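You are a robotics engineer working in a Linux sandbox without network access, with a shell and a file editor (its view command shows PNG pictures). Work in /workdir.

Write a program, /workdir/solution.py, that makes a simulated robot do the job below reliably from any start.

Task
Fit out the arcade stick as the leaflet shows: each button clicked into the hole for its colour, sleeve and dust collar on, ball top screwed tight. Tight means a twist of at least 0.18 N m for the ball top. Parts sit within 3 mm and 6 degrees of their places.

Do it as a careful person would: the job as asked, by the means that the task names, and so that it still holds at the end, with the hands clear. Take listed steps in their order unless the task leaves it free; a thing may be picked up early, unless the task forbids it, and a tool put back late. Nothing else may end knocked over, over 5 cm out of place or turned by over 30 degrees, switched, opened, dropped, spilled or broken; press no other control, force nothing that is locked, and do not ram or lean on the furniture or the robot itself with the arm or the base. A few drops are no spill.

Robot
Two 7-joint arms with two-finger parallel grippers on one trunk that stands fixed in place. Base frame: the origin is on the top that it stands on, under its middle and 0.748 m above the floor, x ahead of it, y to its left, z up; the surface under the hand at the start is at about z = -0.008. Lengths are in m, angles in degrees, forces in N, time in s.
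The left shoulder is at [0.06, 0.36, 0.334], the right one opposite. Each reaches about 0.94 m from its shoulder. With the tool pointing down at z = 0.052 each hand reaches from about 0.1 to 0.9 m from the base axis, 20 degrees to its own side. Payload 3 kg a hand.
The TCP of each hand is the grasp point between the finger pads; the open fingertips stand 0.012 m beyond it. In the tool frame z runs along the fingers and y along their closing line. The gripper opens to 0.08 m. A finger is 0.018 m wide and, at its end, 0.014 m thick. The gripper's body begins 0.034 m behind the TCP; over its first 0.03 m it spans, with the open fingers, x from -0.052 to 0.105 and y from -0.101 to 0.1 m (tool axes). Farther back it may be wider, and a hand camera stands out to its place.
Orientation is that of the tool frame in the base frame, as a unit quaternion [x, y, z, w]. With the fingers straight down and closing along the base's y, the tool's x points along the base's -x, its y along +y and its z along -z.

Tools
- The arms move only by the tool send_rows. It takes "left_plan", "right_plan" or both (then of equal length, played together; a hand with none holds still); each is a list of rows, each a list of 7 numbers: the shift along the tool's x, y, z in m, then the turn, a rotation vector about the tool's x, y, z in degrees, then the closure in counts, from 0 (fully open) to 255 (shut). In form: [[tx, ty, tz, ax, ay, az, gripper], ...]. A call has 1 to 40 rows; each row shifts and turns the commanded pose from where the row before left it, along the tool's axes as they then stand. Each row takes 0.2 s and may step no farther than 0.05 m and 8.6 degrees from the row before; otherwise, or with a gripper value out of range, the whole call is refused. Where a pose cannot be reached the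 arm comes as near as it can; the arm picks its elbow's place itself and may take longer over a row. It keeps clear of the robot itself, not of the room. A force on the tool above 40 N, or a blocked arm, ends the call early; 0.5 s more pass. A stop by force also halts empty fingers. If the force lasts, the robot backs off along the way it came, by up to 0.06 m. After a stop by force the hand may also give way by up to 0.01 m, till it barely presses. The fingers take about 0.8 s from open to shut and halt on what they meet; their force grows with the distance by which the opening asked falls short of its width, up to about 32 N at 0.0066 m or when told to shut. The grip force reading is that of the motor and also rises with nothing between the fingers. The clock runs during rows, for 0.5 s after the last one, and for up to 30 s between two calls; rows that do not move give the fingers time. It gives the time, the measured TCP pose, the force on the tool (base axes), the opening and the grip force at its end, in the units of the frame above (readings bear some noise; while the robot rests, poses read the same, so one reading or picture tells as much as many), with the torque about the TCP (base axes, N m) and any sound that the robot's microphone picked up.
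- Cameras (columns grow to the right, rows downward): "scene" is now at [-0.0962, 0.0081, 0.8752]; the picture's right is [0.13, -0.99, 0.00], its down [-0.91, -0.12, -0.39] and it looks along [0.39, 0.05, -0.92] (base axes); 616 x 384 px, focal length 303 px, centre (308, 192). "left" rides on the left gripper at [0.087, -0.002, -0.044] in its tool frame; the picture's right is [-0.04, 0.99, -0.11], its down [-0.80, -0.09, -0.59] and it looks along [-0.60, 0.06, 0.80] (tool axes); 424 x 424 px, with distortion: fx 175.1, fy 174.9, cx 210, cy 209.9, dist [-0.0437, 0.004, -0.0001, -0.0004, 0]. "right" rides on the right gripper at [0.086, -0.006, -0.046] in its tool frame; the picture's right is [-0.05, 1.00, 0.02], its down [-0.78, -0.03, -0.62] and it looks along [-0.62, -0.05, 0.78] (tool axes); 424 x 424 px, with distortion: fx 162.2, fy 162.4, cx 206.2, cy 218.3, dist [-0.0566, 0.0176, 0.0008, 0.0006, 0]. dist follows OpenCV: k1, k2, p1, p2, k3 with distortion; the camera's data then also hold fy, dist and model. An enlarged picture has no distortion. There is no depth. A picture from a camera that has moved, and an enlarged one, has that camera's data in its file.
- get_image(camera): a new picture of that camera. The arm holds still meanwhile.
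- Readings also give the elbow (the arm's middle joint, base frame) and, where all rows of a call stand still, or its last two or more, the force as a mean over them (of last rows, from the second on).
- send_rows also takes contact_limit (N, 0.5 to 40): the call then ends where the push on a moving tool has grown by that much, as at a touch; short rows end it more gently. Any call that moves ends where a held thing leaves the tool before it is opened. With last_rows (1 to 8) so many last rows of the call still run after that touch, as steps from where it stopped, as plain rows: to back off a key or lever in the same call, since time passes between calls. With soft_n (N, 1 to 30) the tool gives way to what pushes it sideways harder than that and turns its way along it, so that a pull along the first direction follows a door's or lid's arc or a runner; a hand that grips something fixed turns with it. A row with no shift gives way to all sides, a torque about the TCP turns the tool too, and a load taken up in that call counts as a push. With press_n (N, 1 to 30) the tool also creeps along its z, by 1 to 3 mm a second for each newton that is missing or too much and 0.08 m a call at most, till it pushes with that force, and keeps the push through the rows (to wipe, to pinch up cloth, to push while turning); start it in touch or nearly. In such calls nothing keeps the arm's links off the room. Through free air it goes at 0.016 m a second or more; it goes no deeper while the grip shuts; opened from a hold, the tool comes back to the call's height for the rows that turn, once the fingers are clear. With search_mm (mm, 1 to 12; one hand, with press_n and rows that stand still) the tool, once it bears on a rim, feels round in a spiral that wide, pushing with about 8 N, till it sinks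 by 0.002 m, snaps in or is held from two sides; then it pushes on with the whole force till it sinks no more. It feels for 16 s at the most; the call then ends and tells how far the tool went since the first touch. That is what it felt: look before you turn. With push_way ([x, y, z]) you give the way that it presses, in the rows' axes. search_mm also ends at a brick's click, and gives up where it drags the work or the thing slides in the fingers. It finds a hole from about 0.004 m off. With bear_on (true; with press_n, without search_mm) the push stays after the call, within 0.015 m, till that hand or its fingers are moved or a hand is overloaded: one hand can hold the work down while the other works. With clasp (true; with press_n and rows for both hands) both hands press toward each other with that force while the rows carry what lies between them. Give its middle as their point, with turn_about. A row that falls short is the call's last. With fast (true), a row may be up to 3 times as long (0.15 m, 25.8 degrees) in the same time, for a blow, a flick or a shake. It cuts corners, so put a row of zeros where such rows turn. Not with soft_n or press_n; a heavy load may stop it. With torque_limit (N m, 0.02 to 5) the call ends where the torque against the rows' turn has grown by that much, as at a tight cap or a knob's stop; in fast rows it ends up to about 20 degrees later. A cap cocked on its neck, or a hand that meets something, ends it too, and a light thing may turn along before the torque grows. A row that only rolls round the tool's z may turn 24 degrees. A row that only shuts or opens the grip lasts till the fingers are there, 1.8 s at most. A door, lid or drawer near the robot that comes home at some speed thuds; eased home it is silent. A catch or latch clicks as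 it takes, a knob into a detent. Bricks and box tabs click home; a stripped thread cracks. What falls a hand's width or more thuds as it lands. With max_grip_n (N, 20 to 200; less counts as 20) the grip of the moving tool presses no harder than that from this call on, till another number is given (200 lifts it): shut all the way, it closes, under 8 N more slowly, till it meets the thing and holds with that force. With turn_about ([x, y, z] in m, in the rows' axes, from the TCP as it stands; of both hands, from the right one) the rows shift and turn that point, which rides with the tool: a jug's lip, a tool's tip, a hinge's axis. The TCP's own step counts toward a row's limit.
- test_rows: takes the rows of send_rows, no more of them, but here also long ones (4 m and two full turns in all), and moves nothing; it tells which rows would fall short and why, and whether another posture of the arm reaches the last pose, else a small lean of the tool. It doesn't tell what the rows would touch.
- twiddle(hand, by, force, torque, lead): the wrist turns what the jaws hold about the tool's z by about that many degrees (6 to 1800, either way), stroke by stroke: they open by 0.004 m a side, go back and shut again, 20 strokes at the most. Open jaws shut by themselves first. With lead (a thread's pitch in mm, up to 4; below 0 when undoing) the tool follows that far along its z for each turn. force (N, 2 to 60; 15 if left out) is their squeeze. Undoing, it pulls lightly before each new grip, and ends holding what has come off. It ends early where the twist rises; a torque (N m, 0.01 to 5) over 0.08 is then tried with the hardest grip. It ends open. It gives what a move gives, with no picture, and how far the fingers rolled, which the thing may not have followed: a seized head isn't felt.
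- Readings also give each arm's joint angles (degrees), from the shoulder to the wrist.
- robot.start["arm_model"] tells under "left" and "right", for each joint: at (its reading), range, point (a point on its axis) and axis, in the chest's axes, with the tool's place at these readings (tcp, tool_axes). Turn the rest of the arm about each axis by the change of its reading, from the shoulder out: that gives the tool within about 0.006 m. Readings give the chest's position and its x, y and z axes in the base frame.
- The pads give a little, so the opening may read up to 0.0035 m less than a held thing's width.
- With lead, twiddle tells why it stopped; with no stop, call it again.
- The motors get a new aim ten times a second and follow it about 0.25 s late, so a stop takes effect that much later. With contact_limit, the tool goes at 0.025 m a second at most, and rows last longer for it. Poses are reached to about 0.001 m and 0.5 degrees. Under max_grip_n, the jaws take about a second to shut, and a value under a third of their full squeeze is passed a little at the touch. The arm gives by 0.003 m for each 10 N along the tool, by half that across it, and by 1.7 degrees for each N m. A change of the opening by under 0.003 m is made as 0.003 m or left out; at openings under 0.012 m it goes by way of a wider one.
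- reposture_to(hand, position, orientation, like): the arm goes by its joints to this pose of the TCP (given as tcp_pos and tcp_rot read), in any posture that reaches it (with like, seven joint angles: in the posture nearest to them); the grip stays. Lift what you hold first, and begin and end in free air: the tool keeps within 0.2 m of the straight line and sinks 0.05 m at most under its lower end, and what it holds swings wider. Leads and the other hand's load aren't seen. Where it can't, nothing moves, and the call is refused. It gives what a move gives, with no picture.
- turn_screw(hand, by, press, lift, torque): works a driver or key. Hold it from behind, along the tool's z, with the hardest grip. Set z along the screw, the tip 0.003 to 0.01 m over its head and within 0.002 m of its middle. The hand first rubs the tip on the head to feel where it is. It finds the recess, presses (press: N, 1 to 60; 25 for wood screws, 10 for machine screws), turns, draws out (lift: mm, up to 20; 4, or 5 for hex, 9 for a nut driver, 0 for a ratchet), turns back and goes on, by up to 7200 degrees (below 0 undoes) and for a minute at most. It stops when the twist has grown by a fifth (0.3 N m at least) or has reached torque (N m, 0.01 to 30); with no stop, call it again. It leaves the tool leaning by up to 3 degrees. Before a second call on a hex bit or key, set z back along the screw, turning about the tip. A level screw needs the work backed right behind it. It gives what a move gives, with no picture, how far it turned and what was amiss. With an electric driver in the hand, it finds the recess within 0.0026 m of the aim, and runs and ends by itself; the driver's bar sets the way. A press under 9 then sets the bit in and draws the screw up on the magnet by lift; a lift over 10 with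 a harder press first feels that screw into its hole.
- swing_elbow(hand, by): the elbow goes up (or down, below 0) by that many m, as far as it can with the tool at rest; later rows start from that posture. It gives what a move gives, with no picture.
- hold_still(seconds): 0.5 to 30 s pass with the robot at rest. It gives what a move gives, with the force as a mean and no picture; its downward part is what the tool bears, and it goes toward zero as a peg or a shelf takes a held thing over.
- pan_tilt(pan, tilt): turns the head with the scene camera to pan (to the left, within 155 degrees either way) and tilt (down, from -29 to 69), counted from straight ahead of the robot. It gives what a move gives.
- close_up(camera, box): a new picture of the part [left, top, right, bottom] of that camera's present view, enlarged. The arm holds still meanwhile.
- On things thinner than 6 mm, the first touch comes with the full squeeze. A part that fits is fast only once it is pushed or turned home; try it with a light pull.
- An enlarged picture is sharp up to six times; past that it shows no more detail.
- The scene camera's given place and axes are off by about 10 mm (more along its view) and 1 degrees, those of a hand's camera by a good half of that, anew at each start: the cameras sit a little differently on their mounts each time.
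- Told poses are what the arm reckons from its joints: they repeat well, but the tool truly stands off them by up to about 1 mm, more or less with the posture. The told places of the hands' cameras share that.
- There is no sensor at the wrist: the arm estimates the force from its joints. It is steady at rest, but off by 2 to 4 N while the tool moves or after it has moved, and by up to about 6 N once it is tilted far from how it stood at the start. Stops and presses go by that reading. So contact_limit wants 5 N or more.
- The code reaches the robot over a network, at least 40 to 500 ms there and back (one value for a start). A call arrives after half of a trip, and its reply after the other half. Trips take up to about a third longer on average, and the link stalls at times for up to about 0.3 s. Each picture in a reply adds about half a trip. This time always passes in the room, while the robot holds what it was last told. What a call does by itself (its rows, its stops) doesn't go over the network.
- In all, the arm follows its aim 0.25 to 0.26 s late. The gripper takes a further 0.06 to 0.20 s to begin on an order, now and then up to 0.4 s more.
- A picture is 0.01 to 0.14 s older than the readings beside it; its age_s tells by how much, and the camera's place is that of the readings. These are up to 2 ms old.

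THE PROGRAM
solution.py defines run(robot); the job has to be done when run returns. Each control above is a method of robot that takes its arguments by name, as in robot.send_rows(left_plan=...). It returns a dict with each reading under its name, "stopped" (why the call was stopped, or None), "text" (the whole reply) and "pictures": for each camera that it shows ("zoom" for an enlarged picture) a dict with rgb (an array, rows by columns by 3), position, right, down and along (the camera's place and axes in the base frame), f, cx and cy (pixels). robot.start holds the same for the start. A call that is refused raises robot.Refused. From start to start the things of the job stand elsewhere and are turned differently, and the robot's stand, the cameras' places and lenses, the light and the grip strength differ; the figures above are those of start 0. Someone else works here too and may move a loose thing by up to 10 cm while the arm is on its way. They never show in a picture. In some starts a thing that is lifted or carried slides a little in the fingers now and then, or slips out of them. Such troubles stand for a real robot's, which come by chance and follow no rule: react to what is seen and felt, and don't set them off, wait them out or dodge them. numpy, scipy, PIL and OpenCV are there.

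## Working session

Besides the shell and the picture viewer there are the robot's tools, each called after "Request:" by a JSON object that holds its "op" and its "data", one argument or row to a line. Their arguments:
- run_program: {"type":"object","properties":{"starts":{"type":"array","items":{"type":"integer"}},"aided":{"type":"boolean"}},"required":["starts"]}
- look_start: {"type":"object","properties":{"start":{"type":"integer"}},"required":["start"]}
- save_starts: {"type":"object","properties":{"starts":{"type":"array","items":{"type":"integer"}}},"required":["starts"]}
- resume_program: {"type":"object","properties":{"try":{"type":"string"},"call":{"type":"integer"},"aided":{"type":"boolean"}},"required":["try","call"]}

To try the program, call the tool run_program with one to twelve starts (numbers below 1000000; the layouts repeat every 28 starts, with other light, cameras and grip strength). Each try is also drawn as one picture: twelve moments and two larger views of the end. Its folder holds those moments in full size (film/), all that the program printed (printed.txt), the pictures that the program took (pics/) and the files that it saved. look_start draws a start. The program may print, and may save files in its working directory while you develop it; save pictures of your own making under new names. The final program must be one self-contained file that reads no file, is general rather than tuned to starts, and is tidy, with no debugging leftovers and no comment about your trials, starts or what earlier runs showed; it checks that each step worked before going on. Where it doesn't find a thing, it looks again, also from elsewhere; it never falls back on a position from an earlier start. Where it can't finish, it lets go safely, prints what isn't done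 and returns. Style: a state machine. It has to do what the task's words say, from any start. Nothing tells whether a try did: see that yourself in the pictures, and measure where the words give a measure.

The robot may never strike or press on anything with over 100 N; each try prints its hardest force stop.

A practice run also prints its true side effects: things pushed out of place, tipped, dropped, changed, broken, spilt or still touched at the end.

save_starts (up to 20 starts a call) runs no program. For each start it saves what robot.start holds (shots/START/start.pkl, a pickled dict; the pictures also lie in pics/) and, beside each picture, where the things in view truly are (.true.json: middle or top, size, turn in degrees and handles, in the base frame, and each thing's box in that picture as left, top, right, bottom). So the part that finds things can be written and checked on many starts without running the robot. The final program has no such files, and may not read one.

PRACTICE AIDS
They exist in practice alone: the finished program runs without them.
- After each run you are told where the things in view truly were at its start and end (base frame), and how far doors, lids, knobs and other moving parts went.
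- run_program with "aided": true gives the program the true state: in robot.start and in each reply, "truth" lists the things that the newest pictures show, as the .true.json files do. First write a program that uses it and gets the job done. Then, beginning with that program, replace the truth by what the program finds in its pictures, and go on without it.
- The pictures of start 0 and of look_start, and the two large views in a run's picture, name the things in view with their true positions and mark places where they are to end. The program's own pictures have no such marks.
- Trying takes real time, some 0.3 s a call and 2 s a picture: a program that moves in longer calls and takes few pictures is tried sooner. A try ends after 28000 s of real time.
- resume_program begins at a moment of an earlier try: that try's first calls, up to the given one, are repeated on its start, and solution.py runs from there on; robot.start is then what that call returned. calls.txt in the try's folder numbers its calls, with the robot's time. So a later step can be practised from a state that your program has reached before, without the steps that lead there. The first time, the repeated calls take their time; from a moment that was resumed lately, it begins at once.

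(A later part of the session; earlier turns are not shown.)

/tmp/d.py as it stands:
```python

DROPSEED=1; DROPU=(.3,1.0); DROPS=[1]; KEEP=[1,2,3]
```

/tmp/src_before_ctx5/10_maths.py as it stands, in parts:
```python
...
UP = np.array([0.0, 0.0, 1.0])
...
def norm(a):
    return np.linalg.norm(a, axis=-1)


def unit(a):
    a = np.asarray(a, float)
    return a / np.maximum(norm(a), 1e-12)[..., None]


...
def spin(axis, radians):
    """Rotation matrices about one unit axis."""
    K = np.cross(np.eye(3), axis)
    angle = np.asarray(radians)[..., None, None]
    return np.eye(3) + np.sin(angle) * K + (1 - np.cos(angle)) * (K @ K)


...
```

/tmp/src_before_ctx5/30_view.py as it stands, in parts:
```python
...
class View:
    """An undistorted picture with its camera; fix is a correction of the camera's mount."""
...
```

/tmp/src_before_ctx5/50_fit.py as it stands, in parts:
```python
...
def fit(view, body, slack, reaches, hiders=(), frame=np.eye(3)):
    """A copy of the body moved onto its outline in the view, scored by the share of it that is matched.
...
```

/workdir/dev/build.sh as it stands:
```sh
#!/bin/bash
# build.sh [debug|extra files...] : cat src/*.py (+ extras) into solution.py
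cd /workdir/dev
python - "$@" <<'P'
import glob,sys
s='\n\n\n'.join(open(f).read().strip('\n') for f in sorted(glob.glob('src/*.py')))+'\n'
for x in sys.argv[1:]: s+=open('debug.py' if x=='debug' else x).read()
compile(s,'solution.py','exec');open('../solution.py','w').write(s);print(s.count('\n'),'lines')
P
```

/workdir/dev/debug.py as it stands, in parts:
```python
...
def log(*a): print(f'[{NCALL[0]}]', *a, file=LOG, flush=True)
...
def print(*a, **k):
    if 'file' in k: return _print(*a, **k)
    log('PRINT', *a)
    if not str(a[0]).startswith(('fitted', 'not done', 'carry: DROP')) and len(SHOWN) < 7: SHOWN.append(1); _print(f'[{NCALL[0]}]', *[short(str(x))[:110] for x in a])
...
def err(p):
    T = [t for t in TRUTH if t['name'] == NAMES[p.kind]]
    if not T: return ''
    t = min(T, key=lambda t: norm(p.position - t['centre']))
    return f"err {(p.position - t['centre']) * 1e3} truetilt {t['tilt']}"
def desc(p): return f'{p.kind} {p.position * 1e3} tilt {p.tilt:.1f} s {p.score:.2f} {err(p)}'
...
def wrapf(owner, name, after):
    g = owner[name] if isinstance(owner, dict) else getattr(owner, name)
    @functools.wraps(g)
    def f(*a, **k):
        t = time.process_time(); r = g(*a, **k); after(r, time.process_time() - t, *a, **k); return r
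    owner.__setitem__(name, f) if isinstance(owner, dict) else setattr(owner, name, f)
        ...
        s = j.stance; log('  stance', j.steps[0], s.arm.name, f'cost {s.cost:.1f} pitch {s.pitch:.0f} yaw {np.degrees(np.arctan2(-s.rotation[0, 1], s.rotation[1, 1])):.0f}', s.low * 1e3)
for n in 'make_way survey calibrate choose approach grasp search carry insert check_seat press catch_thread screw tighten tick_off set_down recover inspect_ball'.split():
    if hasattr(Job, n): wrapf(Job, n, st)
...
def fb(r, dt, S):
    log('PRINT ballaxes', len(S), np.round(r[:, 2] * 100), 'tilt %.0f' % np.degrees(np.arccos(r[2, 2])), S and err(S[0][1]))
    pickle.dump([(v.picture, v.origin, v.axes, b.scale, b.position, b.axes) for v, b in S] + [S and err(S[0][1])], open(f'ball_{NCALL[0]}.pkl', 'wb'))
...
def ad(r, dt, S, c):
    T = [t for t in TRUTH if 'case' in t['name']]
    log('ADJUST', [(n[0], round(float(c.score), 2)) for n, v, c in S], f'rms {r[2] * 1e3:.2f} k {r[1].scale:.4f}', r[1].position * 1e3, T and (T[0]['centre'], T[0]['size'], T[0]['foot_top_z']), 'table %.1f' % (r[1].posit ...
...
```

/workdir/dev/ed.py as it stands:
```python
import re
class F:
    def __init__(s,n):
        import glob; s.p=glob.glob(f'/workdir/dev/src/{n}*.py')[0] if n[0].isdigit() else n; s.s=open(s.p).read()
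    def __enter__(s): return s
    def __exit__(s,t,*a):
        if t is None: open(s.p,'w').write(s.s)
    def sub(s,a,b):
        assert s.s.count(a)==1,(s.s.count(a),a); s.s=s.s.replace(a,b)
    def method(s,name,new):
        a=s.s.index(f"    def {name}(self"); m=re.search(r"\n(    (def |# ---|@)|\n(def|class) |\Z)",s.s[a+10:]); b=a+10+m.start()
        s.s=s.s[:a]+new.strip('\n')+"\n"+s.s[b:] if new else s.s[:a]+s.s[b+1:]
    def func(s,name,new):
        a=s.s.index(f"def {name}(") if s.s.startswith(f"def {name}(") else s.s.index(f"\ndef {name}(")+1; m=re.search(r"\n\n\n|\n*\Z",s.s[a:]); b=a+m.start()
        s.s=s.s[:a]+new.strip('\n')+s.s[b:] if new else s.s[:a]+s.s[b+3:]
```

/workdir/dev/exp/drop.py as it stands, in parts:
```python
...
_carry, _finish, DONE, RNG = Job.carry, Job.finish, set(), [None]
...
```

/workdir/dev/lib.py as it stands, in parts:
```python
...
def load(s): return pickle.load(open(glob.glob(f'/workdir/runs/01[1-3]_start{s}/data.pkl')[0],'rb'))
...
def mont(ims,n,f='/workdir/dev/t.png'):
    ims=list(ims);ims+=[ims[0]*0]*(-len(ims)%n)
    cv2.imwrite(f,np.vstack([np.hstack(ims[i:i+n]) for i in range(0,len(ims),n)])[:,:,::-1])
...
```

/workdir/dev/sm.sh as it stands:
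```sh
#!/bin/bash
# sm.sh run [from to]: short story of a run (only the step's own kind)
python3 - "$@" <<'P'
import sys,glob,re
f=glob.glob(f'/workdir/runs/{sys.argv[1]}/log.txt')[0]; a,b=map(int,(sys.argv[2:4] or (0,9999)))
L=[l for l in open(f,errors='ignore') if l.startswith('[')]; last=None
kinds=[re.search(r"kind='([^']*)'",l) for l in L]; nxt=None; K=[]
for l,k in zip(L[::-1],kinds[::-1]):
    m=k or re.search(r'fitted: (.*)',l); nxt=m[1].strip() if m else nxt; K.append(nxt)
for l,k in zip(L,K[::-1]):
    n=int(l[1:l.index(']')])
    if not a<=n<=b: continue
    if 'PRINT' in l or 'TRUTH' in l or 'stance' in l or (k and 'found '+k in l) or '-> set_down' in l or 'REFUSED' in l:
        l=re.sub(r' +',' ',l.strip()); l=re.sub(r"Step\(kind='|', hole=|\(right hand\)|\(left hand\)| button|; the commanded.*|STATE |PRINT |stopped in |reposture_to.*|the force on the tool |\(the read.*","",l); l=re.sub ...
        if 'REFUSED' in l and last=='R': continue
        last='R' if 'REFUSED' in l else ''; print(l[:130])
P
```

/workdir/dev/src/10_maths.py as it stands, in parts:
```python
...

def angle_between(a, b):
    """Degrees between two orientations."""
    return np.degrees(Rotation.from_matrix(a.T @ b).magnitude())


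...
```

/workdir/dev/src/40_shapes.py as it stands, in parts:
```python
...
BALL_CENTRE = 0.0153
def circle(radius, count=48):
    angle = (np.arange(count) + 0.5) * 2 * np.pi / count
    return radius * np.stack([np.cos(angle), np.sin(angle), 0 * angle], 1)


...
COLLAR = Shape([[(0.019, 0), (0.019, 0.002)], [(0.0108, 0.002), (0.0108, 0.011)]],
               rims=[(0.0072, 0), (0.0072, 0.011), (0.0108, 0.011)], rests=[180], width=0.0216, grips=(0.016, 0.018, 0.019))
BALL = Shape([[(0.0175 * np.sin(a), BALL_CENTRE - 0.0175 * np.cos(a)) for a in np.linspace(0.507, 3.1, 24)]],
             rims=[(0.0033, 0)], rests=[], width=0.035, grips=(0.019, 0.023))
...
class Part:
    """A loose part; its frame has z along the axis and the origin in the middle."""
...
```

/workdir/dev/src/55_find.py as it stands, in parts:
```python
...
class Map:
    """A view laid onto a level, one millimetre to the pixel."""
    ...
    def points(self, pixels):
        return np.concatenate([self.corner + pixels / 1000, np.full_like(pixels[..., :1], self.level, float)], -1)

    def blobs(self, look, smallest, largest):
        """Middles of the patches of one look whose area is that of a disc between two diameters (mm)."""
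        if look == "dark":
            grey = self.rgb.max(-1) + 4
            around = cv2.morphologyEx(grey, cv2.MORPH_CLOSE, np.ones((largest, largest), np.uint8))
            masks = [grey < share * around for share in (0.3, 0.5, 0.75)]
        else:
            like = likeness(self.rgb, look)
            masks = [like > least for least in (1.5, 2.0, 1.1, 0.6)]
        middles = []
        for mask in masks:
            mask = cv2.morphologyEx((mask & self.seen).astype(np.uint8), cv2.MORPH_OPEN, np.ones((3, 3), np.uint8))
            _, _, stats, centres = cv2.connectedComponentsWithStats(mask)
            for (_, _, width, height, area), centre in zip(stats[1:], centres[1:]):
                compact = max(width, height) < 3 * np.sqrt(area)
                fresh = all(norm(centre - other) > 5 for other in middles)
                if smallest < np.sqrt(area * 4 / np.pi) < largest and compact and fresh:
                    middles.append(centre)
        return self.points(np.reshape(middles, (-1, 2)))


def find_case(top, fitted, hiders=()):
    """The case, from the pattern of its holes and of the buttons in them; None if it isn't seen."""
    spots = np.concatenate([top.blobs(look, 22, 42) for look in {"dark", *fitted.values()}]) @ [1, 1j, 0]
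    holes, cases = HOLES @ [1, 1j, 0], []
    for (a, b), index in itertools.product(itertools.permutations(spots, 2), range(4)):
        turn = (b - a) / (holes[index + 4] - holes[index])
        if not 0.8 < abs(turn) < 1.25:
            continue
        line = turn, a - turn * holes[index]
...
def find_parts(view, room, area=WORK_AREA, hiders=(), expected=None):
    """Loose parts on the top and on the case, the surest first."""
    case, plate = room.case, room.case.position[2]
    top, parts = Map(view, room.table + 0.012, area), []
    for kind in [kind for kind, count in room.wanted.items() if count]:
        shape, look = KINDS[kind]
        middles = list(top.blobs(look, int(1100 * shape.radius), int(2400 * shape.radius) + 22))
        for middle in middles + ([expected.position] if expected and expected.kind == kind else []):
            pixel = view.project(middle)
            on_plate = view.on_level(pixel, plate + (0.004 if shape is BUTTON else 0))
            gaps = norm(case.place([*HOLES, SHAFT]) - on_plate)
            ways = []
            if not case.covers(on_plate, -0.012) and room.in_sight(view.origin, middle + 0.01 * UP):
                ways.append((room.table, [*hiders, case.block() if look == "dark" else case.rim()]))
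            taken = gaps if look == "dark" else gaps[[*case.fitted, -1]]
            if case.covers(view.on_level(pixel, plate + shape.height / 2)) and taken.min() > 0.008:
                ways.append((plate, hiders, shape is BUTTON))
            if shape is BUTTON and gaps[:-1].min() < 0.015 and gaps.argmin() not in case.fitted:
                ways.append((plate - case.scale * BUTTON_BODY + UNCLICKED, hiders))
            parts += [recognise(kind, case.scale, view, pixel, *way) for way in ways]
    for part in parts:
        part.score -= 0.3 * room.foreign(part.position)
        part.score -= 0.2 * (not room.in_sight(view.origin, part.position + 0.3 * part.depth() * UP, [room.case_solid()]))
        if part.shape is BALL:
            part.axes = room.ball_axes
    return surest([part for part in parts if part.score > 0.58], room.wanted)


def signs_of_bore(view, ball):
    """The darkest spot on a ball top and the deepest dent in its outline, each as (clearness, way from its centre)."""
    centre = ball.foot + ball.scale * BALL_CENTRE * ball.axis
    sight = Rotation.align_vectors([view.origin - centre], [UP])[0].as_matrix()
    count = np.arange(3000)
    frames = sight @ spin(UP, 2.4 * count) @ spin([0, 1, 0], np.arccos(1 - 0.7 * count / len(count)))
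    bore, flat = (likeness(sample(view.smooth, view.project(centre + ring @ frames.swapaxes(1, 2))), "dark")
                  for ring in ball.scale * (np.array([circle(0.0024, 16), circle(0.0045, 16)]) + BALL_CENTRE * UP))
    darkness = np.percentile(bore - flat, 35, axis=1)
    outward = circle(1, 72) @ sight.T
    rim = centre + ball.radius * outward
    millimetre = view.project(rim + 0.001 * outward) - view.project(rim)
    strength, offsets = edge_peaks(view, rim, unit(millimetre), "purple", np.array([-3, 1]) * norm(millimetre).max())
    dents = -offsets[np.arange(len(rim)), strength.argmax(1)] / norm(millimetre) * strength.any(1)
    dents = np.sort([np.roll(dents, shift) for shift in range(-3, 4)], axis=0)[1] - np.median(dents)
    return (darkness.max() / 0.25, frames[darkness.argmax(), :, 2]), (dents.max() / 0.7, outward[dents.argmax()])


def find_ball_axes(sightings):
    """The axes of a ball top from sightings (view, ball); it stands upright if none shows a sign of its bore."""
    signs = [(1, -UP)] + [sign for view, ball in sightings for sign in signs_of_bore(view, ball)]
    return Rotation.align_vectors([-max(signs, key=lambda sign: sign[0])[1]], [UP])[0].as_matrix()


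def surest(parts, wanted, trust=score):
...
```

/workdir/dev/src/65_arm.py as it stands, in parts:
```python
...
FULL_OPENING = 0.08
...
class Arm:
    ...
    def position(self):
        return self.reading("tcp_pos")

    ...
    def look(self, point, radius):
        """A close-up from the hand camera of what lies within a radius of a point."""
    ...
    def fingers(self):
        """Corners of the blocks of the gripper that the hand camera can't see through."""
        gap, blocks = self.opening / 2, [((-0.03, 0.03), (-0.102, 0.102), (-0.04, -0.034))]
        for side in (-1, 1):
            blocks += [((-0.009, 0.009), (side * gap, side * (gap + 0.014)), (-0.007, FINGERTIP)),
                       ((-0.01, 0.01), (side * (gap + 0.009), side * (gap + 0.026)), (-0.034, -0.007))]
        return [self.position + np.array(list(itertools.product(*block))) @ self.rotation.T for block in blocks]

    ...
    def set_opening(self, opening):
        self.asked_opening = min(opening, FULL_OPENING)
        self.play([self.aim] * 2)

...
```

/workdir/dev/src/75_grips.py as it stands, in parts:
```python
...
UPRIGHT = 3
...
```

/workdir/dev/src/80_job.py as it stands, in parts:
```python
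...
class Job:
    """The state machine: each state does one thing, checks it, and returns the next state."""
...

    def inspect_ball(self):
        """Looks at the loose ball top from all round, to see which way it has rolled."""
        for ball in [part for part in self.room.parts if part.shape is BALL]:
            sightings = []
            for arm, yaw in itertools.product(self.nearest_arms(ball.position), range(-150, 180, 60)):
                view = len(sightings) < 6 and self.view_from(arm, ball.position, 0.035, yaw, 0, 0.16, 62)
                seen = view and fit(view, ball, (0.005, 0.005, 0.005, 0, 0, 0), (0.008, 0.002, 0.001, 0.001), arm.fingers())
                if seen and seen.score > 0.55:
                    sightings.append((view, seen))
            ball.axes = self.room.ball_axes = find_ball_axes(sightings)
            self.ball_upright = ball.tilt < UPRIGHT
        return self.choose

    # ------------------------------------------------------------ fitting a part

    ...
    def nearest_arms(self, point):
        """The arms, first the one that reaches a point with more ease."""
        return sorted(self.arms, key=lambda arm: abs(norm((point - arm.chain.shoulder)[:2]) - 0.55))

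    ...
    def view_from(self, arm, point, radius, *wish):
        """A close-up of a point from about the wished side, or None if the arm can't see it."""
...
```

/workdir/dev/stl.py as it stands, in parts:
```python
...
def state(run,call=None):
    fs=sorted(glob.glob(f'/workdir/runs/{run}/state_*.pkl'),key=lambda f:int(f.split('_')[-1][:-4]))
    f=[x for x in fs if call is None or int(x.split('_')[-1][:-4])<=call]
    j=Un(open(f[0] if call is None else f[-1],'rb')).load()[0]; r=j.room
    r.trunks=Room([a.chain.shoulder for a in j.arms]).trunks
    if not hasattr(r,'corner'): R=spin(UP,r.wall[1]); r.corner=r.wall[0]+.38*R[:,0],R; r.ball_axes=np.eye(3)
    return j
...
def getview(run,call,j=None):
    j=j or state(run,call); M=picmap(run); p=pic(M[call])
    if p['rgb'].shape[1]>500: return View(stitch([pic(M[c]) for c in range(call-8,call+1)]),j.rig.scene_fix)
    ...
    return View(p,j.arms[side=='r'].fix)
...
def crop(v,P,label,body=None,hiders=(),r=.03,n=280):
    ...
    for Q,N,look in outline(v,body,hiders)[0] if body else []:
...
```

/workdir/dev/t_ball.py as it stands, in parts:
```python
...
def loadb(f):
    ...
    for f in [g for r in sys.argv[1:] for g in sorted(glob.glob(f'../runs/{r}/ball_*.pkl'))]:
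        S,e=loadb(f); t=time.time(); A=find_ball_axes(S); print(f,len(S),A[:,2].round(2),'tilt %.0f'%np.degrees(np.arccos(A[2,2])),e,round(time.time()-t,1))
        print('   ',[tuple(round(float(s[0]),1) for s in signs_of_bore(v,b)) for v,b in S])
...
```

```bash
cd /workdir/dev; python - <<'P'
from ed import F
with F('55') as f:
    f.sub('''def signs_of_bore(view, ball):''','''def signs_of_bore(view, ball, hiders):''')
    f.sub('''    centre = ball.foot + ball.scale * BALL_CENTRE * ball.axis
    sight = Rotation.align_vectors([view.origin - centre], [UP])[0].as_matrix()
    count = np.arange(3000)
    frames = sight @ spin(UP, 2.4 * count) @ spin([0, 1, 0], np.arccos(1 - 0.7 * count / len(count)))
''','''    sight = axes_along(view.origin - ball.position)
    ball = fit(view, Part(ball.kind, ball.scale, ball.position, sight), (0.005, 0.005, 0.005, 0, 0, 0),
               (0.008, 0.002, 0.001, 0.001), hiders)
    if ball.score < 0.55:
        return []
    centre, count = ball.foot + ball.scale * BALL_CENTRE * ball.axis, np.arange(4000)
    frames = sight @ spin(UP, 2.4 * count) @ spin([0, 1, 0], np.arccos(1 - 0.8 * count / len(count)))
''')
    f.sub("    return (darkness.max() / 0.25, frames[darkness.argmax(), :, 2]), (dents.max() / 0.7, outward[dents.argmax()])",
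          "    return [(darkness.max() / 0.35, frames[darkness.argmax(), :, 2]), (dents.max() / 0.7, outward[dents.argmax()])]")
    f.func('find_ball_axes','')
    f.sub('''        return self.points(np.reshape(middles, (-1, 2)))

''','''        return self.points(np.reshape(middles, (-1, 2)))

    def arcs(self, radius):
        """Middles of dark discs of a radius (mm), also where only a part of the rim stands out."""
        slopes = np.stack(np.gradient(np.log(self.rgb.max(-1) + 4))[::-1], -1)
        slopes *= (self.seen / np.maximum(norm(slopes), 0.15))[..., None]
        votes = np.mean([np.roll(slopes @ way > 0.93, -np.rint(radius * way).astype(int), (1, 0))
                         for way in circle(1, 32)[:, :2].astype(np.float32)], axis=0)
        return self.points(cv2.connectedComponentsWithStats((votes > 0.33).astype(np.uint8))[3][1:])

''')
    f.sub('''        for middle in middles + ([expected''','''        if shape is COLLAR:
            middles += [middle for middle in top.arcs(1000 * case.scale * shape.radius)
                        if all(norm(middle - other) > 0.008 for other in middles)]
        for middle in middles + ([expected''')
with F('10') as f:
    f.sub('''def angle_between(''','''def axes_along(z):
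    return Rotation.align_vectors([unit(z)], [UP])[0].as_matrix()


def angle_between(''')
with F('80') as f:
    f.method('inspect_ball','''    def inspect_ball(self):
        """Looks at the loose ball top from all round; it stands upright if there is no clear sign of its bore."""
        for ball in [part for part in self.room.parts if part.shape is BALL]:
            signs, arm = [(1, -UP)], self.nearest_arms(ball.position)[0]
            for yaw in range(-160, 180, 45):
                view = self.view_from(arm, ball.position, 0.035, yaw, 0, 0.16, 62)
                signs += signs_of_bore(view, ball, arm.fingers()) if view else []
                clearness, bore = max(signs, key=lambda sign: sign[0])
                if clearness > 2.5:
                    break
            ball.axes = self.room.ball_axes = axes_along(-bore)
            self.ball_upright = ball.tilt < UPRIGHT
        return self.choose
''')
with F('debug.py') as f:
    a=f.s.index("def fb("); b=f.s.index("def ad(")
    f.s=f.s[:a]+'''def fb(r, dt, v, b, h):
    log('  signs', [(round(float(s), 1), round(np.degrees(np.arccos(-w[2])))) for s, w in r], err(b))
    pickle.dump((v.picture, v.origin, v.axes, b.scale, b.position, b.axes, h, err(b)), open(f'ball_{NCALL[0]}.pkl', 'wb'))
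wrapf(globals(), 'signs_of_bore', fb)
wrapf(Job, 'inspect_ball', lambda r, dt, j: log('PRINT inspected', [desc(p) for p in j.room.parts if p.shape is BALL]))
'''+f.s[b:]
P
python - <<'P'
from t_ball import *
for f in sorted(glob.glob('../runs/032_start22/ball_*.pkl')):
    S,e=loadb(f); print([tuple(round(float(s[0]),1) for s in signs_of_bore(v,b,())) for v,b in S])
run='032_start22'; j=state(run,93); v=getview(run,93,j); r=j.room; t=time.time(); top=Map(v,r.table+.012); print(top.arcs(19*r.case.scale).round(3)[:,:2].tolist(),time.time()-t)
print([(p.kind,p.position.round(3),round(p.score,2)) for p in find_parts(v,r) if p.look=='dark'])
P
```

```text
[(0.6, 0.1), (0.6, 0.2), (0.6, 0.0), (0.6, 0.2), (0.4, 0.6), (0.4, 0.2)]
[(0.2, 0.4), (0.5, 0.6), (0.5, 0.6), (0.4, 0.1), (0.5, 0.4), (0.4, 0.5)]
[(0.2, 0.6), (0.4, 0.2), (0.4, 0.3), (0.4, 0.1), (0.4, 0.6), (0.5, 0.5)]
[[0.378, -0.44], [0.384, -0.439], [0.375, -0.438], [0.374, -0.436], [0.375, -0.433], [0.383, -0.432], [0.275, -0.43], [0.377, -0.431], [0.38, -0.431], [0.273, -0.422], [0.364, -0.357], [0.358, -0.354], [0.369, -0.354], [0.357, -0.35], [0.274, -0.35], [0.282, -0.35], [0.37, -0.35], [0.358, -0.348], [0.369, -0.347], [0.271, -0.341], [0.274, -0.339], [0.277, -0.338], [0.191, -0.33], [0.202, -0.33], [0.19, -0.327], [0.203, -0.327], [0.191, -0.324], [0.202, -0.323], [0.13, -0.261], [0.009, 0.001], [0.343, 0.003], [0.337, 0.005], [0.346, 0.006], [0.336, 0.009], [0.338, 0.011], [0.343, 0.011], [0.345, 0.01], [0.369, 0.033], [0.372, 0.033], [0.313, 0.036], [0.317, 0.034], [0.319, 0.034], [0.321, 0.035], [0.366, 0.037], [0.322, 0.037], [0.375, 0.037], [0.375, 0.039], [0.313, 0.04], [0.374, 0.041], [0.317, 0.043], [0.319, 0.042], [0.321, 0.042], [0.369, 0.042], [0.372, 0.042], [0.285, 0.057], [0.282, 0.058], [0.287, 0.058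], [0.282, 0.063], [0.29, 0.063], [0.283, 0.065], [0.289, 0.065], [0.342, 0.066], [0.345, 0.064], [0.348, 0.064], [0.285, 0.066], [0.287, 0.066], [0.341, 0.07], [0.244, 0.071], [0.246, 0.07], [0.249, 0.07], [0.351, 0.07], [0.242, 0.073], [0.343, 0.072], [0.346, 0.074], [0.348, 0.073], [0.35, 0.072], [0.243, 0.076], [0.244, 0.078], [0.246, 0.079], [0.249, 0.079], [0.313, 0.088], [0.31, 0.09], [0.316, 0.088], [0.318, 0.089], [0.319, 0.091], [0.313, 0.097], [0.272, 0.101], [0.274, 0.1], [0.277, 0.101], [0.114, 0.102], [0.271, 0.103], [0.279, 0.102], [0.272, 0.106], [0.28, 0.106], [0.272, 0.108], [0.275, 0.109], [0.277, 0.109], [0.654, 0.202], [0.65, 0.213], [0.591, 0.228], [0.673, 0.306], [0.661, 0.316], [0.595, 0.337]] 0.3114354610443115
[('collar', array([ 0.133, -0.265, -0.   ]), np.float64(0.73))]
```

```bash
cd /workdir/dev; python - <<'P'
from ed import F
with F('55') as f:
    f.sub('''        return self.points(cv2.connectedComponentsWithStats((votes > 0.33).astype(np.uint8))[3][1:])
''','''        votes += 0.01 * cv2.blur(votes, (3, 3))
        return self.points(np.argwhere((votes > 0.33) & (votes == cv2.dilate(votes, np.ones((31, 31)))))[:, ::-1])
''')
P
rm -f t.png; python - <<'P'
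from t_ball import *
ims=[]
for n,i in (('585',0),('638',0),('585',1)):
    v,ball=loadb(f'../runs/032_start22/ball_{n}.pkl')[0][i]
    sight = axes_along(v.origin - ball.position)
    b = fit(v, Part(ball.kind, ball.scale, ball.position, sight), (0.005, 0.005, 0.005, 0, 0, 0),(0.008, 0.002, 0.001, 0.001))
    print(b.score,(b.position-ball.position)@sight*1e3,sight[:,2], norm(v.origin-b.position))
    ims.append(crop(v,b.position,n,b,r=.022,n=440))
mont(ims,3)
P
```

```text
0.9583333333333334 [0.6848 0.5907 0.5289] [0.7833 0.4389 0.4403] 0.16396382808360577
0.9791666666666666 [0.7094 0.6041 1.2999] [0.7765 0.4386 0.4524] 0.16268749489513745
0.9375 [0.2283 1.0123 0.7423] [-0.4361  0.7805  0.448 ] 0.1619786214679979
```

View /workdir/dev/t.png

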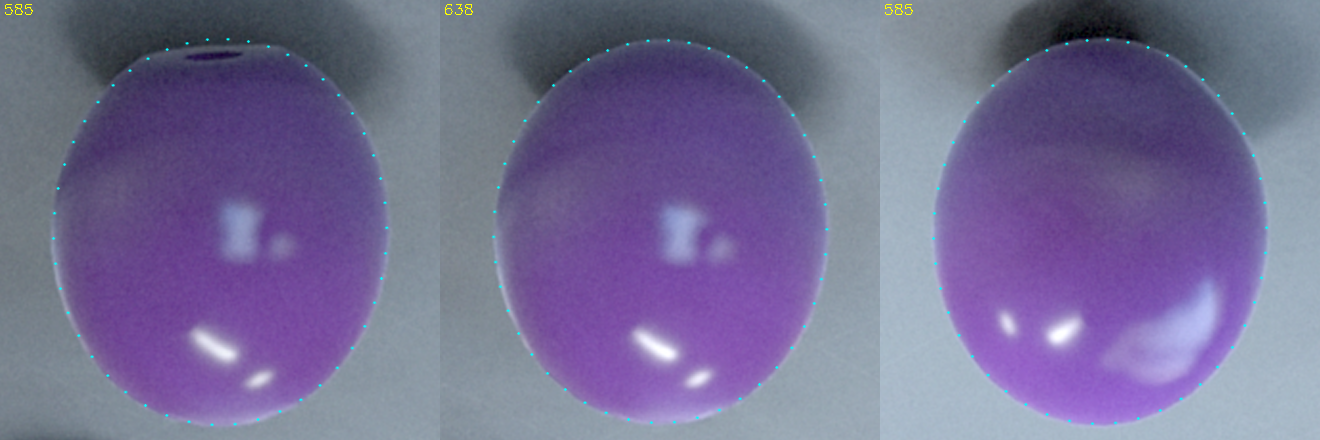

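```bash
cd /workdir/dev; python - <<'P'
from ed import F
with F('80') as f:
    f.sub('''            signs, arm = [(1, -UP)], self.nearest_arms(ball.position)[0]
            for yaw in range(-160, 180, 45):
                view = self.view_from(arm, ball.position, 0.035, yaw, 0, 0.16, 62)
''','''            signs = [(1, -UP)]
            for arm, yaw in itertools.product(self.nearest_arms(ball.position), range(-150, 180, 60)):
                view = self.view_from(arm, ball.position, 0.035, yaw - 15 * arm.chain.side, 0, 0.16, 62)
''')
open('exp/tumble.py','w').write('''
MOST_TRIES = 12
_cal2, _insp, FAKES = Job.calibrate, Job.inspect_ball, [0]
def fake(j, heading):
    j.ball_upright = False; j.room.ball_axes = spin(UP, heading) @ spin([0, 1, 0], RNG[0].uniform(.7, 2))
    for p in j.room.parts:
        if p.shape is BALL: p.axes = j.room.ball_axes
def calibrate(j):
    r = _cal2(j); RNG[0] = np.random.default_rng([DROPSEED, int(j.room.case.position[0] * 1e2)]); fake(j, RNG[0].uniform(0, 7)); FAKES[0] = RNG[0].integers(2); return r
def inspect_ball(j):
    r = _insp(j); a = j.room.ball_axes[:, 2]
    if FAKES[0]: FAKES[0] = 0; fake(j, np.arctan2(-a[1], -a[0]))
    return r
Job.calibrate, Job.inspect_ball = calibrate, inspect_ball
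''')
P
printf '\nDROPSEED=1; DROPU=(.3,1.0); DROPS=[]; KEEP=[1,2]\n' > /tmp/d.py; ./build.sh debug exp/drop.py exp/tumble.py /tmp/d.py
```

```text
2209 lines
```

Request:
{"op": "run_program", "data": {
  "starts": [22,9],
  "aided": true
}}

```text
start 22: the program ran to its end; ended at 611 s after 335 calls; force stops 0; side effects: none; picture: runs/033_start22/film.png
truly, at the start (base frame, m): arcade stick case middle [0.252, 0.085, 0.035], turned -36.0 degrees; shaft sleeve middle [0.454, -0.27, 0.007], turned -1.0 degrees; dust collar middle [0.133, -0.263, 0.0], turned 83.0 degrees; red arcade button middle [0.386, 0.228, 0.008], turned -115.0 degrees; blue arcade button middle [0.228, -0.176, 0.008], turned 25.0 degrees; green arcade button middle [0.073, 0.176, 0.008], turned -74.0 degrees; yellow arcade button middle [0.49, -0.128, 0.008], turned -133.0 degrees; green arcade button middle [0.228, -0.247, 0.008], turned -137.0 degrees; yellow arcade button middle [0.363, 0.301, 0.008], turned -106.0 degrees; red arcade button middle [0.304, -0.25, 0.008], turned 4.0 degrees; blue arcade button middle [0.446, -0.065, 0.008], turned 81.0 degrees; ball top middle [0.44, -0.001, 0.011], turned 95.0 degrees; arcade stick leaflet middle [0.6, 0.166, 0.119], turned -99.0 degrees; dust filter middle [0.364, -0.349, -0.001], turned -84.0 degrees; dust filter middle [0.278, -0.344, -0.001], turned -100.0 degrees; white fan middle [0.376, -0.43, 0.003], turned -84.0 degrees
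truly, at the end (base frame, m): arcade stick case middle [0.251, 0.085, 0.035], turned -36.0 degrees; dust collar middle [0.185, 0.134, 0.048], turned 39.0 degrees; red arcade button middle [0.386, 0.228, 0.008], turned -115.0 degrees; blue arcade button middle [0.228, -0.176, 0.008], turned 25.0 degrees; green arcade button middle [0.073, 0.176, 0.008], turned -74.0 degrees; yellow arcade button middle [0.49, -0.128, 0.008], turned -133.0 degrees; green arcade button middle [0.228, -0.247, 0.008], turned -137.0 degrees; yellow arcade button middle [0.363, 0.301, 0.008], turned -106.0 degrees; red arcade button middle [0.304, -0.25, 0.008], turned 4.0 degrees; blue arcade button middle [0.446, -0.065, 0.008], turned 81.0 degrees; ball top middle [0.184, 0.135, 0.082], turned 141.0 degrees; second window handle middle [0.773, -0.216, 0.532], turned to 0.0 degrees (shut 0.0, open 90.0); second window sash middle [0.833, -0.328, 0.745], turned to 0.0 degrees (shut 0.0, open 80.0)
truly, parts that move: second window sash turns from 0 (shut) to 80 (open) degrees: 0 at the start, 0 to 0 on the way, 0 at the end; second window handle turns from 0 (shut) to 90 (open) degrees: 0 at the start, 0 to 0 on the way, 0 at the end
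[101] grasp: the fingers didn't get the collar
left [] real 419 s cpu 54

start 9: the program ran to its end; ended at 616 s after 307 calls; force stops 0; side effects: none; picture: runs/033_start9/film.png
truly, at the start (base frame, m): arcade stick case middle [0.317, 0.138, 0.033], turned -98.0 degrees; dust collar middle [0.458, 0.042, -0.002], turned 61.0 degrees; yellow arcade button middle [0.41, -0.131, 0.006], turned 75.0 degrees; blue arcade button middle [0.358, -0.145, 0.006], turned 66.0 degrees; green arcade button middle [0.373, 0.355, 0.006], turned -11.0 degrees; red arcade button middle [0.139, 0.203, 0.006], turned 176.0 degrees; green arcade button middle [0.249, -0.055, 0.006], turned 49.0 degrees; red arcade button middle [0.496, -0.032, 0.006], turned 93.0 degrees; yellow arcade button middle [0.445, 0.13, 0.006], turned -159.0 degrees; blue arcade button middle [0.138, 0.135, 0.006], turned -37.0 degrees; ball top middle [0.124, 0.055, 0.008], turned -7.0 degrees; arcade stick leaflet middle [0.618, 0.258, 0.12], turned -99.0 degrees; dust filter middle [0.378, -0.253, -0.004], turned -79.0 degrees; white fan middle [0.417, -0.353, 0.0], turned -107.0 degrees; dust filter middle [0.292, -0.246, -0.004], turned -124.0 degrees
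truly, at the end (base frame, m): arcade stick case middle [0.317, 0.138, 0.033], turned -98.0 degrees; shaft sleeve middle [0.063, -0.113, 0.005], turned -10.0 degrees; dust collar middle [0.33, 0.222, 0.046], turned 66.0 degrees; yellow arcade button middle [0.41, -0.131, 0.006], turned 75.0 degrees; blue arcade button middle [0.358, -0.145, 0.006], turned 66.0 degrees; green arcade button middle [0.373, 0.355, 0.006], turned -11.0 degrees; red arcade button middle [0.139, 0.203, 0.006], turned 176.0 degrees; green arcade button middle [0.249, -0.055, 0.006], turned 49.0 degrees; red arcade button middle [0.496, -0.032, 0.006], turned 93.0 degrees; yellow arcade button middle [0.445, 0.13, 0.006], turned -159.0 degrees; blue arcade button middle [0.138, 0.135, 0.006], turned -37.0 degrees; ball top middle [0.329, 0.222, 0.081], turned 0.0 degrees; second window sash middle [0.841, -0.213, 0.742], turned to 0.0 degrees (shut 0.0, open 80.0)
truly, parts that move: second window sash turns from 0 (shut) to 80 (open) degrees: 0 at the start, 0 to 0 on the way, 0 at the end
left [] real 417 s cpu 41
```

```bash
cd /workdir/dev; ./sm.sh 033_start22 | cut -c1-140 | head -60; echo; ./sm.sh 033_start9 | cut -c1-140 | head -50
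```

```text
[15] found collar [ 140 -264 5.3] tilt 0.0 s 0.73 err [ 7.6 -1.4 5.3] truetilt 0
[57] found collar [ 132 -263 -0.1] tilt 0.0 s 0.73 err [-0.1 -0.6 -0.1] truetilt 0
[69] stance collarNone) left cost 31 pitch 54 yaw 50 [ 136 -259 13]
[74] found collar [ 133 -263 -0.1] tilt 0.0 s 0.82 err [ 0.9 -0.1 -0.1] truetilt 0
[80] -> set_down cpu 0.0
[87] found collar [ 340 -139 -0.2] tilt 0.0 s 1.00 err [ 1. 0.1 -0.2] truetilt 0
[91] stance collarNone) right cost 7.0 pitch 0 yaw -120 [ 340 -139 11]
[97] found collar [ 339 -140 -0.2] tilt 0.0 s 0.92 err [ 0.4 -0.1 -0.2] truetilt 0
[101] grasp: the fingers didn't get the collar
[117] found collar [400 -62 -0.2] tilt 0.0 s 1.00 err [ 0.5 -1.4 -0.2] truetilt 0
[117] TRUTH [('dust c', [400, -61, 0.0], 0)] plate 42
[118] stance collarNone) right cost 5.3 pitch 0 yaw 165 [400 -62 11]
[122] found collar [399 -61 -0.3] tilt 0.0 s 0.91 err [-0.9 -0.3 -0.3] truetilt 0
[131] stance collarNone) right cost 2.3 pitch 0 yaw 170 [184 135 59]
[140] fitted: collar
[141] stance ball topNone) right cost 28 pitch -9 yaw 13 [440 -1.4 15]
[144] found ball top [439 -0.8 10] tilt 74 s 1.00 err [-0.9 0.2 -0.5] truetilt 0
[150] -> set_down cpu 0.0
[157] found ball top [ 337 -137 10] tilt 74 s 1.00 err [-0.1 -0.7 -0.9] truetilt 53
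[163] inspected ['ball top [ 337 -137 10] tilt 92 s 1.00 err [-0.1 -0.7 -0.9] truetilt 53']
[164] stance ball topNone) left cost 14 pitch 0 yaw -74 [ 338 -138 13]
[167] found ball top [ 338 -139 10 ] tilt 51 s 0.89 err [ 0.6 -2.2 -1. ] truetilt 53
[173] -> set_down cpu 0.0
[180] found ball top [ 344 -137 10 ] tilt 51 s 0.90 err [-0.2 -0.6 -1. ] truetilt 90
[189] inspected ['ball top [ 344 -137 10 ] tilt 90 s 0.90 err [-0.2 -0.6 -1. ] truetilt 90']
[190] stance ball topNone) left cost 24 pitch -30 yaw -122 [ 345 -136 13]
[195] found ball top [ 343 -140 10] tilt 90 s 0.91 err [-1.9 -3. -0.7] truetilt 90
[201] -> set_down cpu 0.0
[208] found ball top [ 343 -140 9.9] tilt 90 s 0.92 err [ 1.2 0.4 -1.1] truetilt 0
[248] inspected ['ball top [ 343 -140 9.9] tilt 0.0 s 0.92 err [ 1.2 0.4 -1.1] truetilt 0']
[249] stance ball topNone) right cost 4.4 pitch 0 yaw -120 [ 343 -140 12]
[255] found ball top [ 342 -140 10] tilt 0.0 s 1.00 err [ 0.4 0.1 -0.2] truetilt 0
[264] stance ball topNone) right cost 1.0 pitch 0 yaw -120 [183 134 92]
[332] fitted: ball top

[15] found collar [446 50 6.8] tilt 0.0 s 0.87 err [-11 8.4 8.8] truetilt 0
[62] found collar [458 44 -2.1] tilt 0.0 s 0.87 err [ 0.6 2.5 -0.1] truetilt 0
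[63] stance collarNone) right cost 4.2 pitch 0 yaw 165 [458 44 9.1]
[66] found collar [457 43 -2.6] tilt 0.0 s 0.83 err [-0.6 1.5 -0.6] truetilt 0
[75] stance collarNone) right cost 2.1 pitch 0 yaw 170 [328 222 58]
[84] fitted: collar
[85] stance ball topNone) right cost 28 pitch 0 yaw -13 [125 52 12 ]
[89] found ball top [123 54 8.3] tilt 65 s 0.95 err [-0.9 -0.2 0.3] truetilt 0
[95] -> set_down cpu 0.0
[102] found ball top [ 541 -137 8.3] tilt 65 s 0.92 err [ 0.5 0.3 -0.7] truetilt 56
[133] inspected ['ball top [ 541 -137 8.3] tilt 54 s 0.92 err [ 0.5 0.3 -0.7] truetilt 56']
[134] stance ball topNone) left cost 0.4 pitch -15 yaw 141 [ 541 -137 11]
[138] found ball top [ 540 -136 8. ] tilt 46 s 0.95 err [-0.4 1.6 -1. ] truetilt 56
[144] -> set_down cpu 0.0
[151] found ball top [ 540 -143 8.4] tilt 46 s 0.87 err [ 0.4 -0.5 0.4] truetilt 108
[159] inspected ['ball top [ 540 -143 8.4] tilt 108 s 0.87 err [ 0.4 -0.5 0.4] truetilt 108']
[160] stance ball topNone) right cost 41 pitch -30 yaw 26 [ 539 -143 12]
[165] found ball top [ 541 -142 8.3] tilt 108 s 0.95 err [1.2 0.4 0.3] truetilt 108
[171] -> set_down cpu 0.0
[179] found ball top [ 533 -139 8.3] tilt 108 s 0.88 err [-0.1 -0.1 0.3] truetilt 0
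[214] inspected ['ball top [ 533 -139 8.3] tilt 0.0 s 0.88 err [-0.1 -0.1 0.3] truetilt 0']
[219] stance ball topNone) right cost 2.2 pitch 0 yaw 45 [ 533 -139 10]
[223] found ball top [ 534 -138 8. ] tilt 0.0 s 0.95 err [ 0.7 0.8 -0. ] truetilt 0
[232] stance ball topNone) right cost 0.6 pitch -0 yaw 50 [328 223 90]
[304] fitted: ball top
```

```bash
cd /workdir/dev; grep -h signs ../runs/033_start*/log.txt | sed 's/err.*truetilt//; s/  signs//' | tr '\n' ';' | cut -c1-2200; cat > t_ball.py <<'P'
from stl import *
ims=[]
for f in sys.argv[1:]:
    p,o,a,k,pos,ax,h,e=pickle.load(open(f,'rb')); v=View(p); v.origin,v.axes=o,a; ball=Part('ball top',k,pos,ax)
    b=fit(v, Part(ball.kind, k, pos, axes_along(o-pos)), (0.005, 0.005, 0.005, 0, 0, 0),(0.008, 0.002, 0.001, 0.001),h)
    print(f,round(b.score,2),[(round(float(s), 1), round(np.degrees(np.arccos(-w[2])))) for s, w in signs_of_bore(v,ball,h)],e); ims.append(crop(v,pos,f[-12:],b,h,r=.028,n=330))
mont(ims,min(4,len(ims)))
P
rm -f t.png; python t_ball.py ../runs/033_start22/ball_163.pkl
```

```text
[163]   fit signs_of_bore ball top [ 338.  -137.1   11.1] tilt 63.1 s 1.00  53 moved [0.1 0.7 1. ];[163]  [(0.2, 44), (2.9, 93)]  53;[183]   fit signs_of_bore ball top [ 344.3 -137.6   10.8] tilt 63.1 s 1.00  90 moved [-0.4 -0.   0.8];[183]  [(0.2, 45), (0.6, 115)]  90;[185]   fit signs_of_bore ball top [ 344.2 -137.7   11. ] tilt 62.9 s 1.00  90 moved [-0.6 -0.1  1. ];[185]  [(0.5, 135), (0.3, 70)]  90;[187]   fit signs_of_bore ball top [ 344.2 -138.6   10.7] tilt 63.3 s 1.00  90 moved [-0.5 -1.   0.7];[187]  [(0.4, 89), (0.2, 57)]  90;[189]   fit signs_of_bore ball top [ 344.4 -138.1   11. ] tilt 63.1 s 1.00  90 moved [-0.4 -0.5  1. ];[189]  [(6.8, 91), (0.2, 65)]  90;[211]   fit signs_of_bore ball top [ 342.7 -140.4   10.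 ] tilt 62.8 s 1.00  0 moved [-0.5  0.2  0.1];[211]  [(0.2, 136), (0.6, 110)]  0;[213]   fit signs_of_bore ball top [ 342.8 -140.6    9.7] tilt 63.2 s 1.00  0 moved [-0.4 -0.  -0.1];[213]  [(0.5, 136), (0.3, 70)]  0;[215]   fit signs_of_bore ball top [ 342.4 -141.1    9.8] tilt 63.1 s 1.00  0 moved [-0.8 -0.5 -0.1];[215]  [(0.3, 58), (0.3, 57)]  0;[217]   fit signs_of_bore ball top [ 343.  -140.9    9.9] tilt 63.1 s 1.00  0 moved [-0.2 -0.3 -0. ];[217]  [(0.5, 82), (0.1, 65)]  0;[220]   fit signs_of_bore ball top [ 343.  -141.1    9.9] tilt 63.1 s 0.96  0 moved [-0.2 -0.6  0. ];[220]  [(0.3, 58), (0.7, 57)]  0;[222]   fit signs_of_bore ball top [ 343.6 -140.9   10.3] tilt 63.0 s 0.98  0 moved [ 0.4 -0.4  0.5];[222]  [(0.4, 144), (0.6, 74)]  0;[229]   fit signs_of_bore ball top [ 342.4 -140.5   10.2] tilt 58.7 s 1.00  0 moved [-0.7  0.   0.3];[229]  [(0.7, 141), (0.4, 70)]  0;[232]   fit signs_of_bore ball top [ 342.4 -140.5   10. ] tilt 58.7 s 1.00  0 moved [-0.8  0.1  0.1];[232]  [(0.4, 112), (0.5, 60)]  0;[237]   fit signs_of_bore ball top [ 341.8 -141.     9.8] tilt 58.7 s 1.00  0 moved [-1.4 -0.5 -0.1];[237]  [(0.6, 116), (0.4, 114)]  0;[239]   fit signs_of_bore ball top [ 341.9 -140.9   10. ] tilt 58.8 s 1.00  0 moved [-1.3 -0.3  0.1];[239]  [(0.3, 127), (0.4, 62)]  0;[244]   fit signs_of_bore ball top [ 342.3 -141.3    9.7] tilt 58.8 s 1.00  0 moved [-0.9 -0.8 -0.1];[244]  [(0.4, 55), (0.3, 134)]  0;[248]   fit signs_of_bore ball top [ 
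../runs/033_start22/ball_163.pkl 1.0 [(0.2, 44), (2.9, 93)] err [-0.1 -0.7 -0.9] truetilt 53
```

View /workdir/dev/t.png

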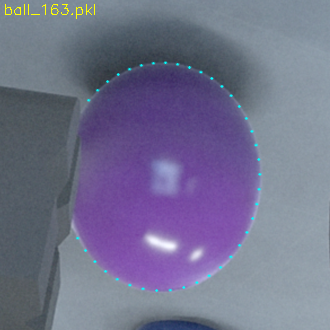

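```bash
cd /workdir/dev; python - <<'P'
from ed import F
with F('80') as f:
    f.sub('''        except Refusal:
            return None
        return arm.look(point, radius)''','''        except Refusal:
            return None
        if arm.asked_opening < FULL_OPENING:
            arm.set_opening(FULL_OPENING)
        return arm.look(point, radius)''')
P
./build.sh debug
```

```text
2165 lines
```

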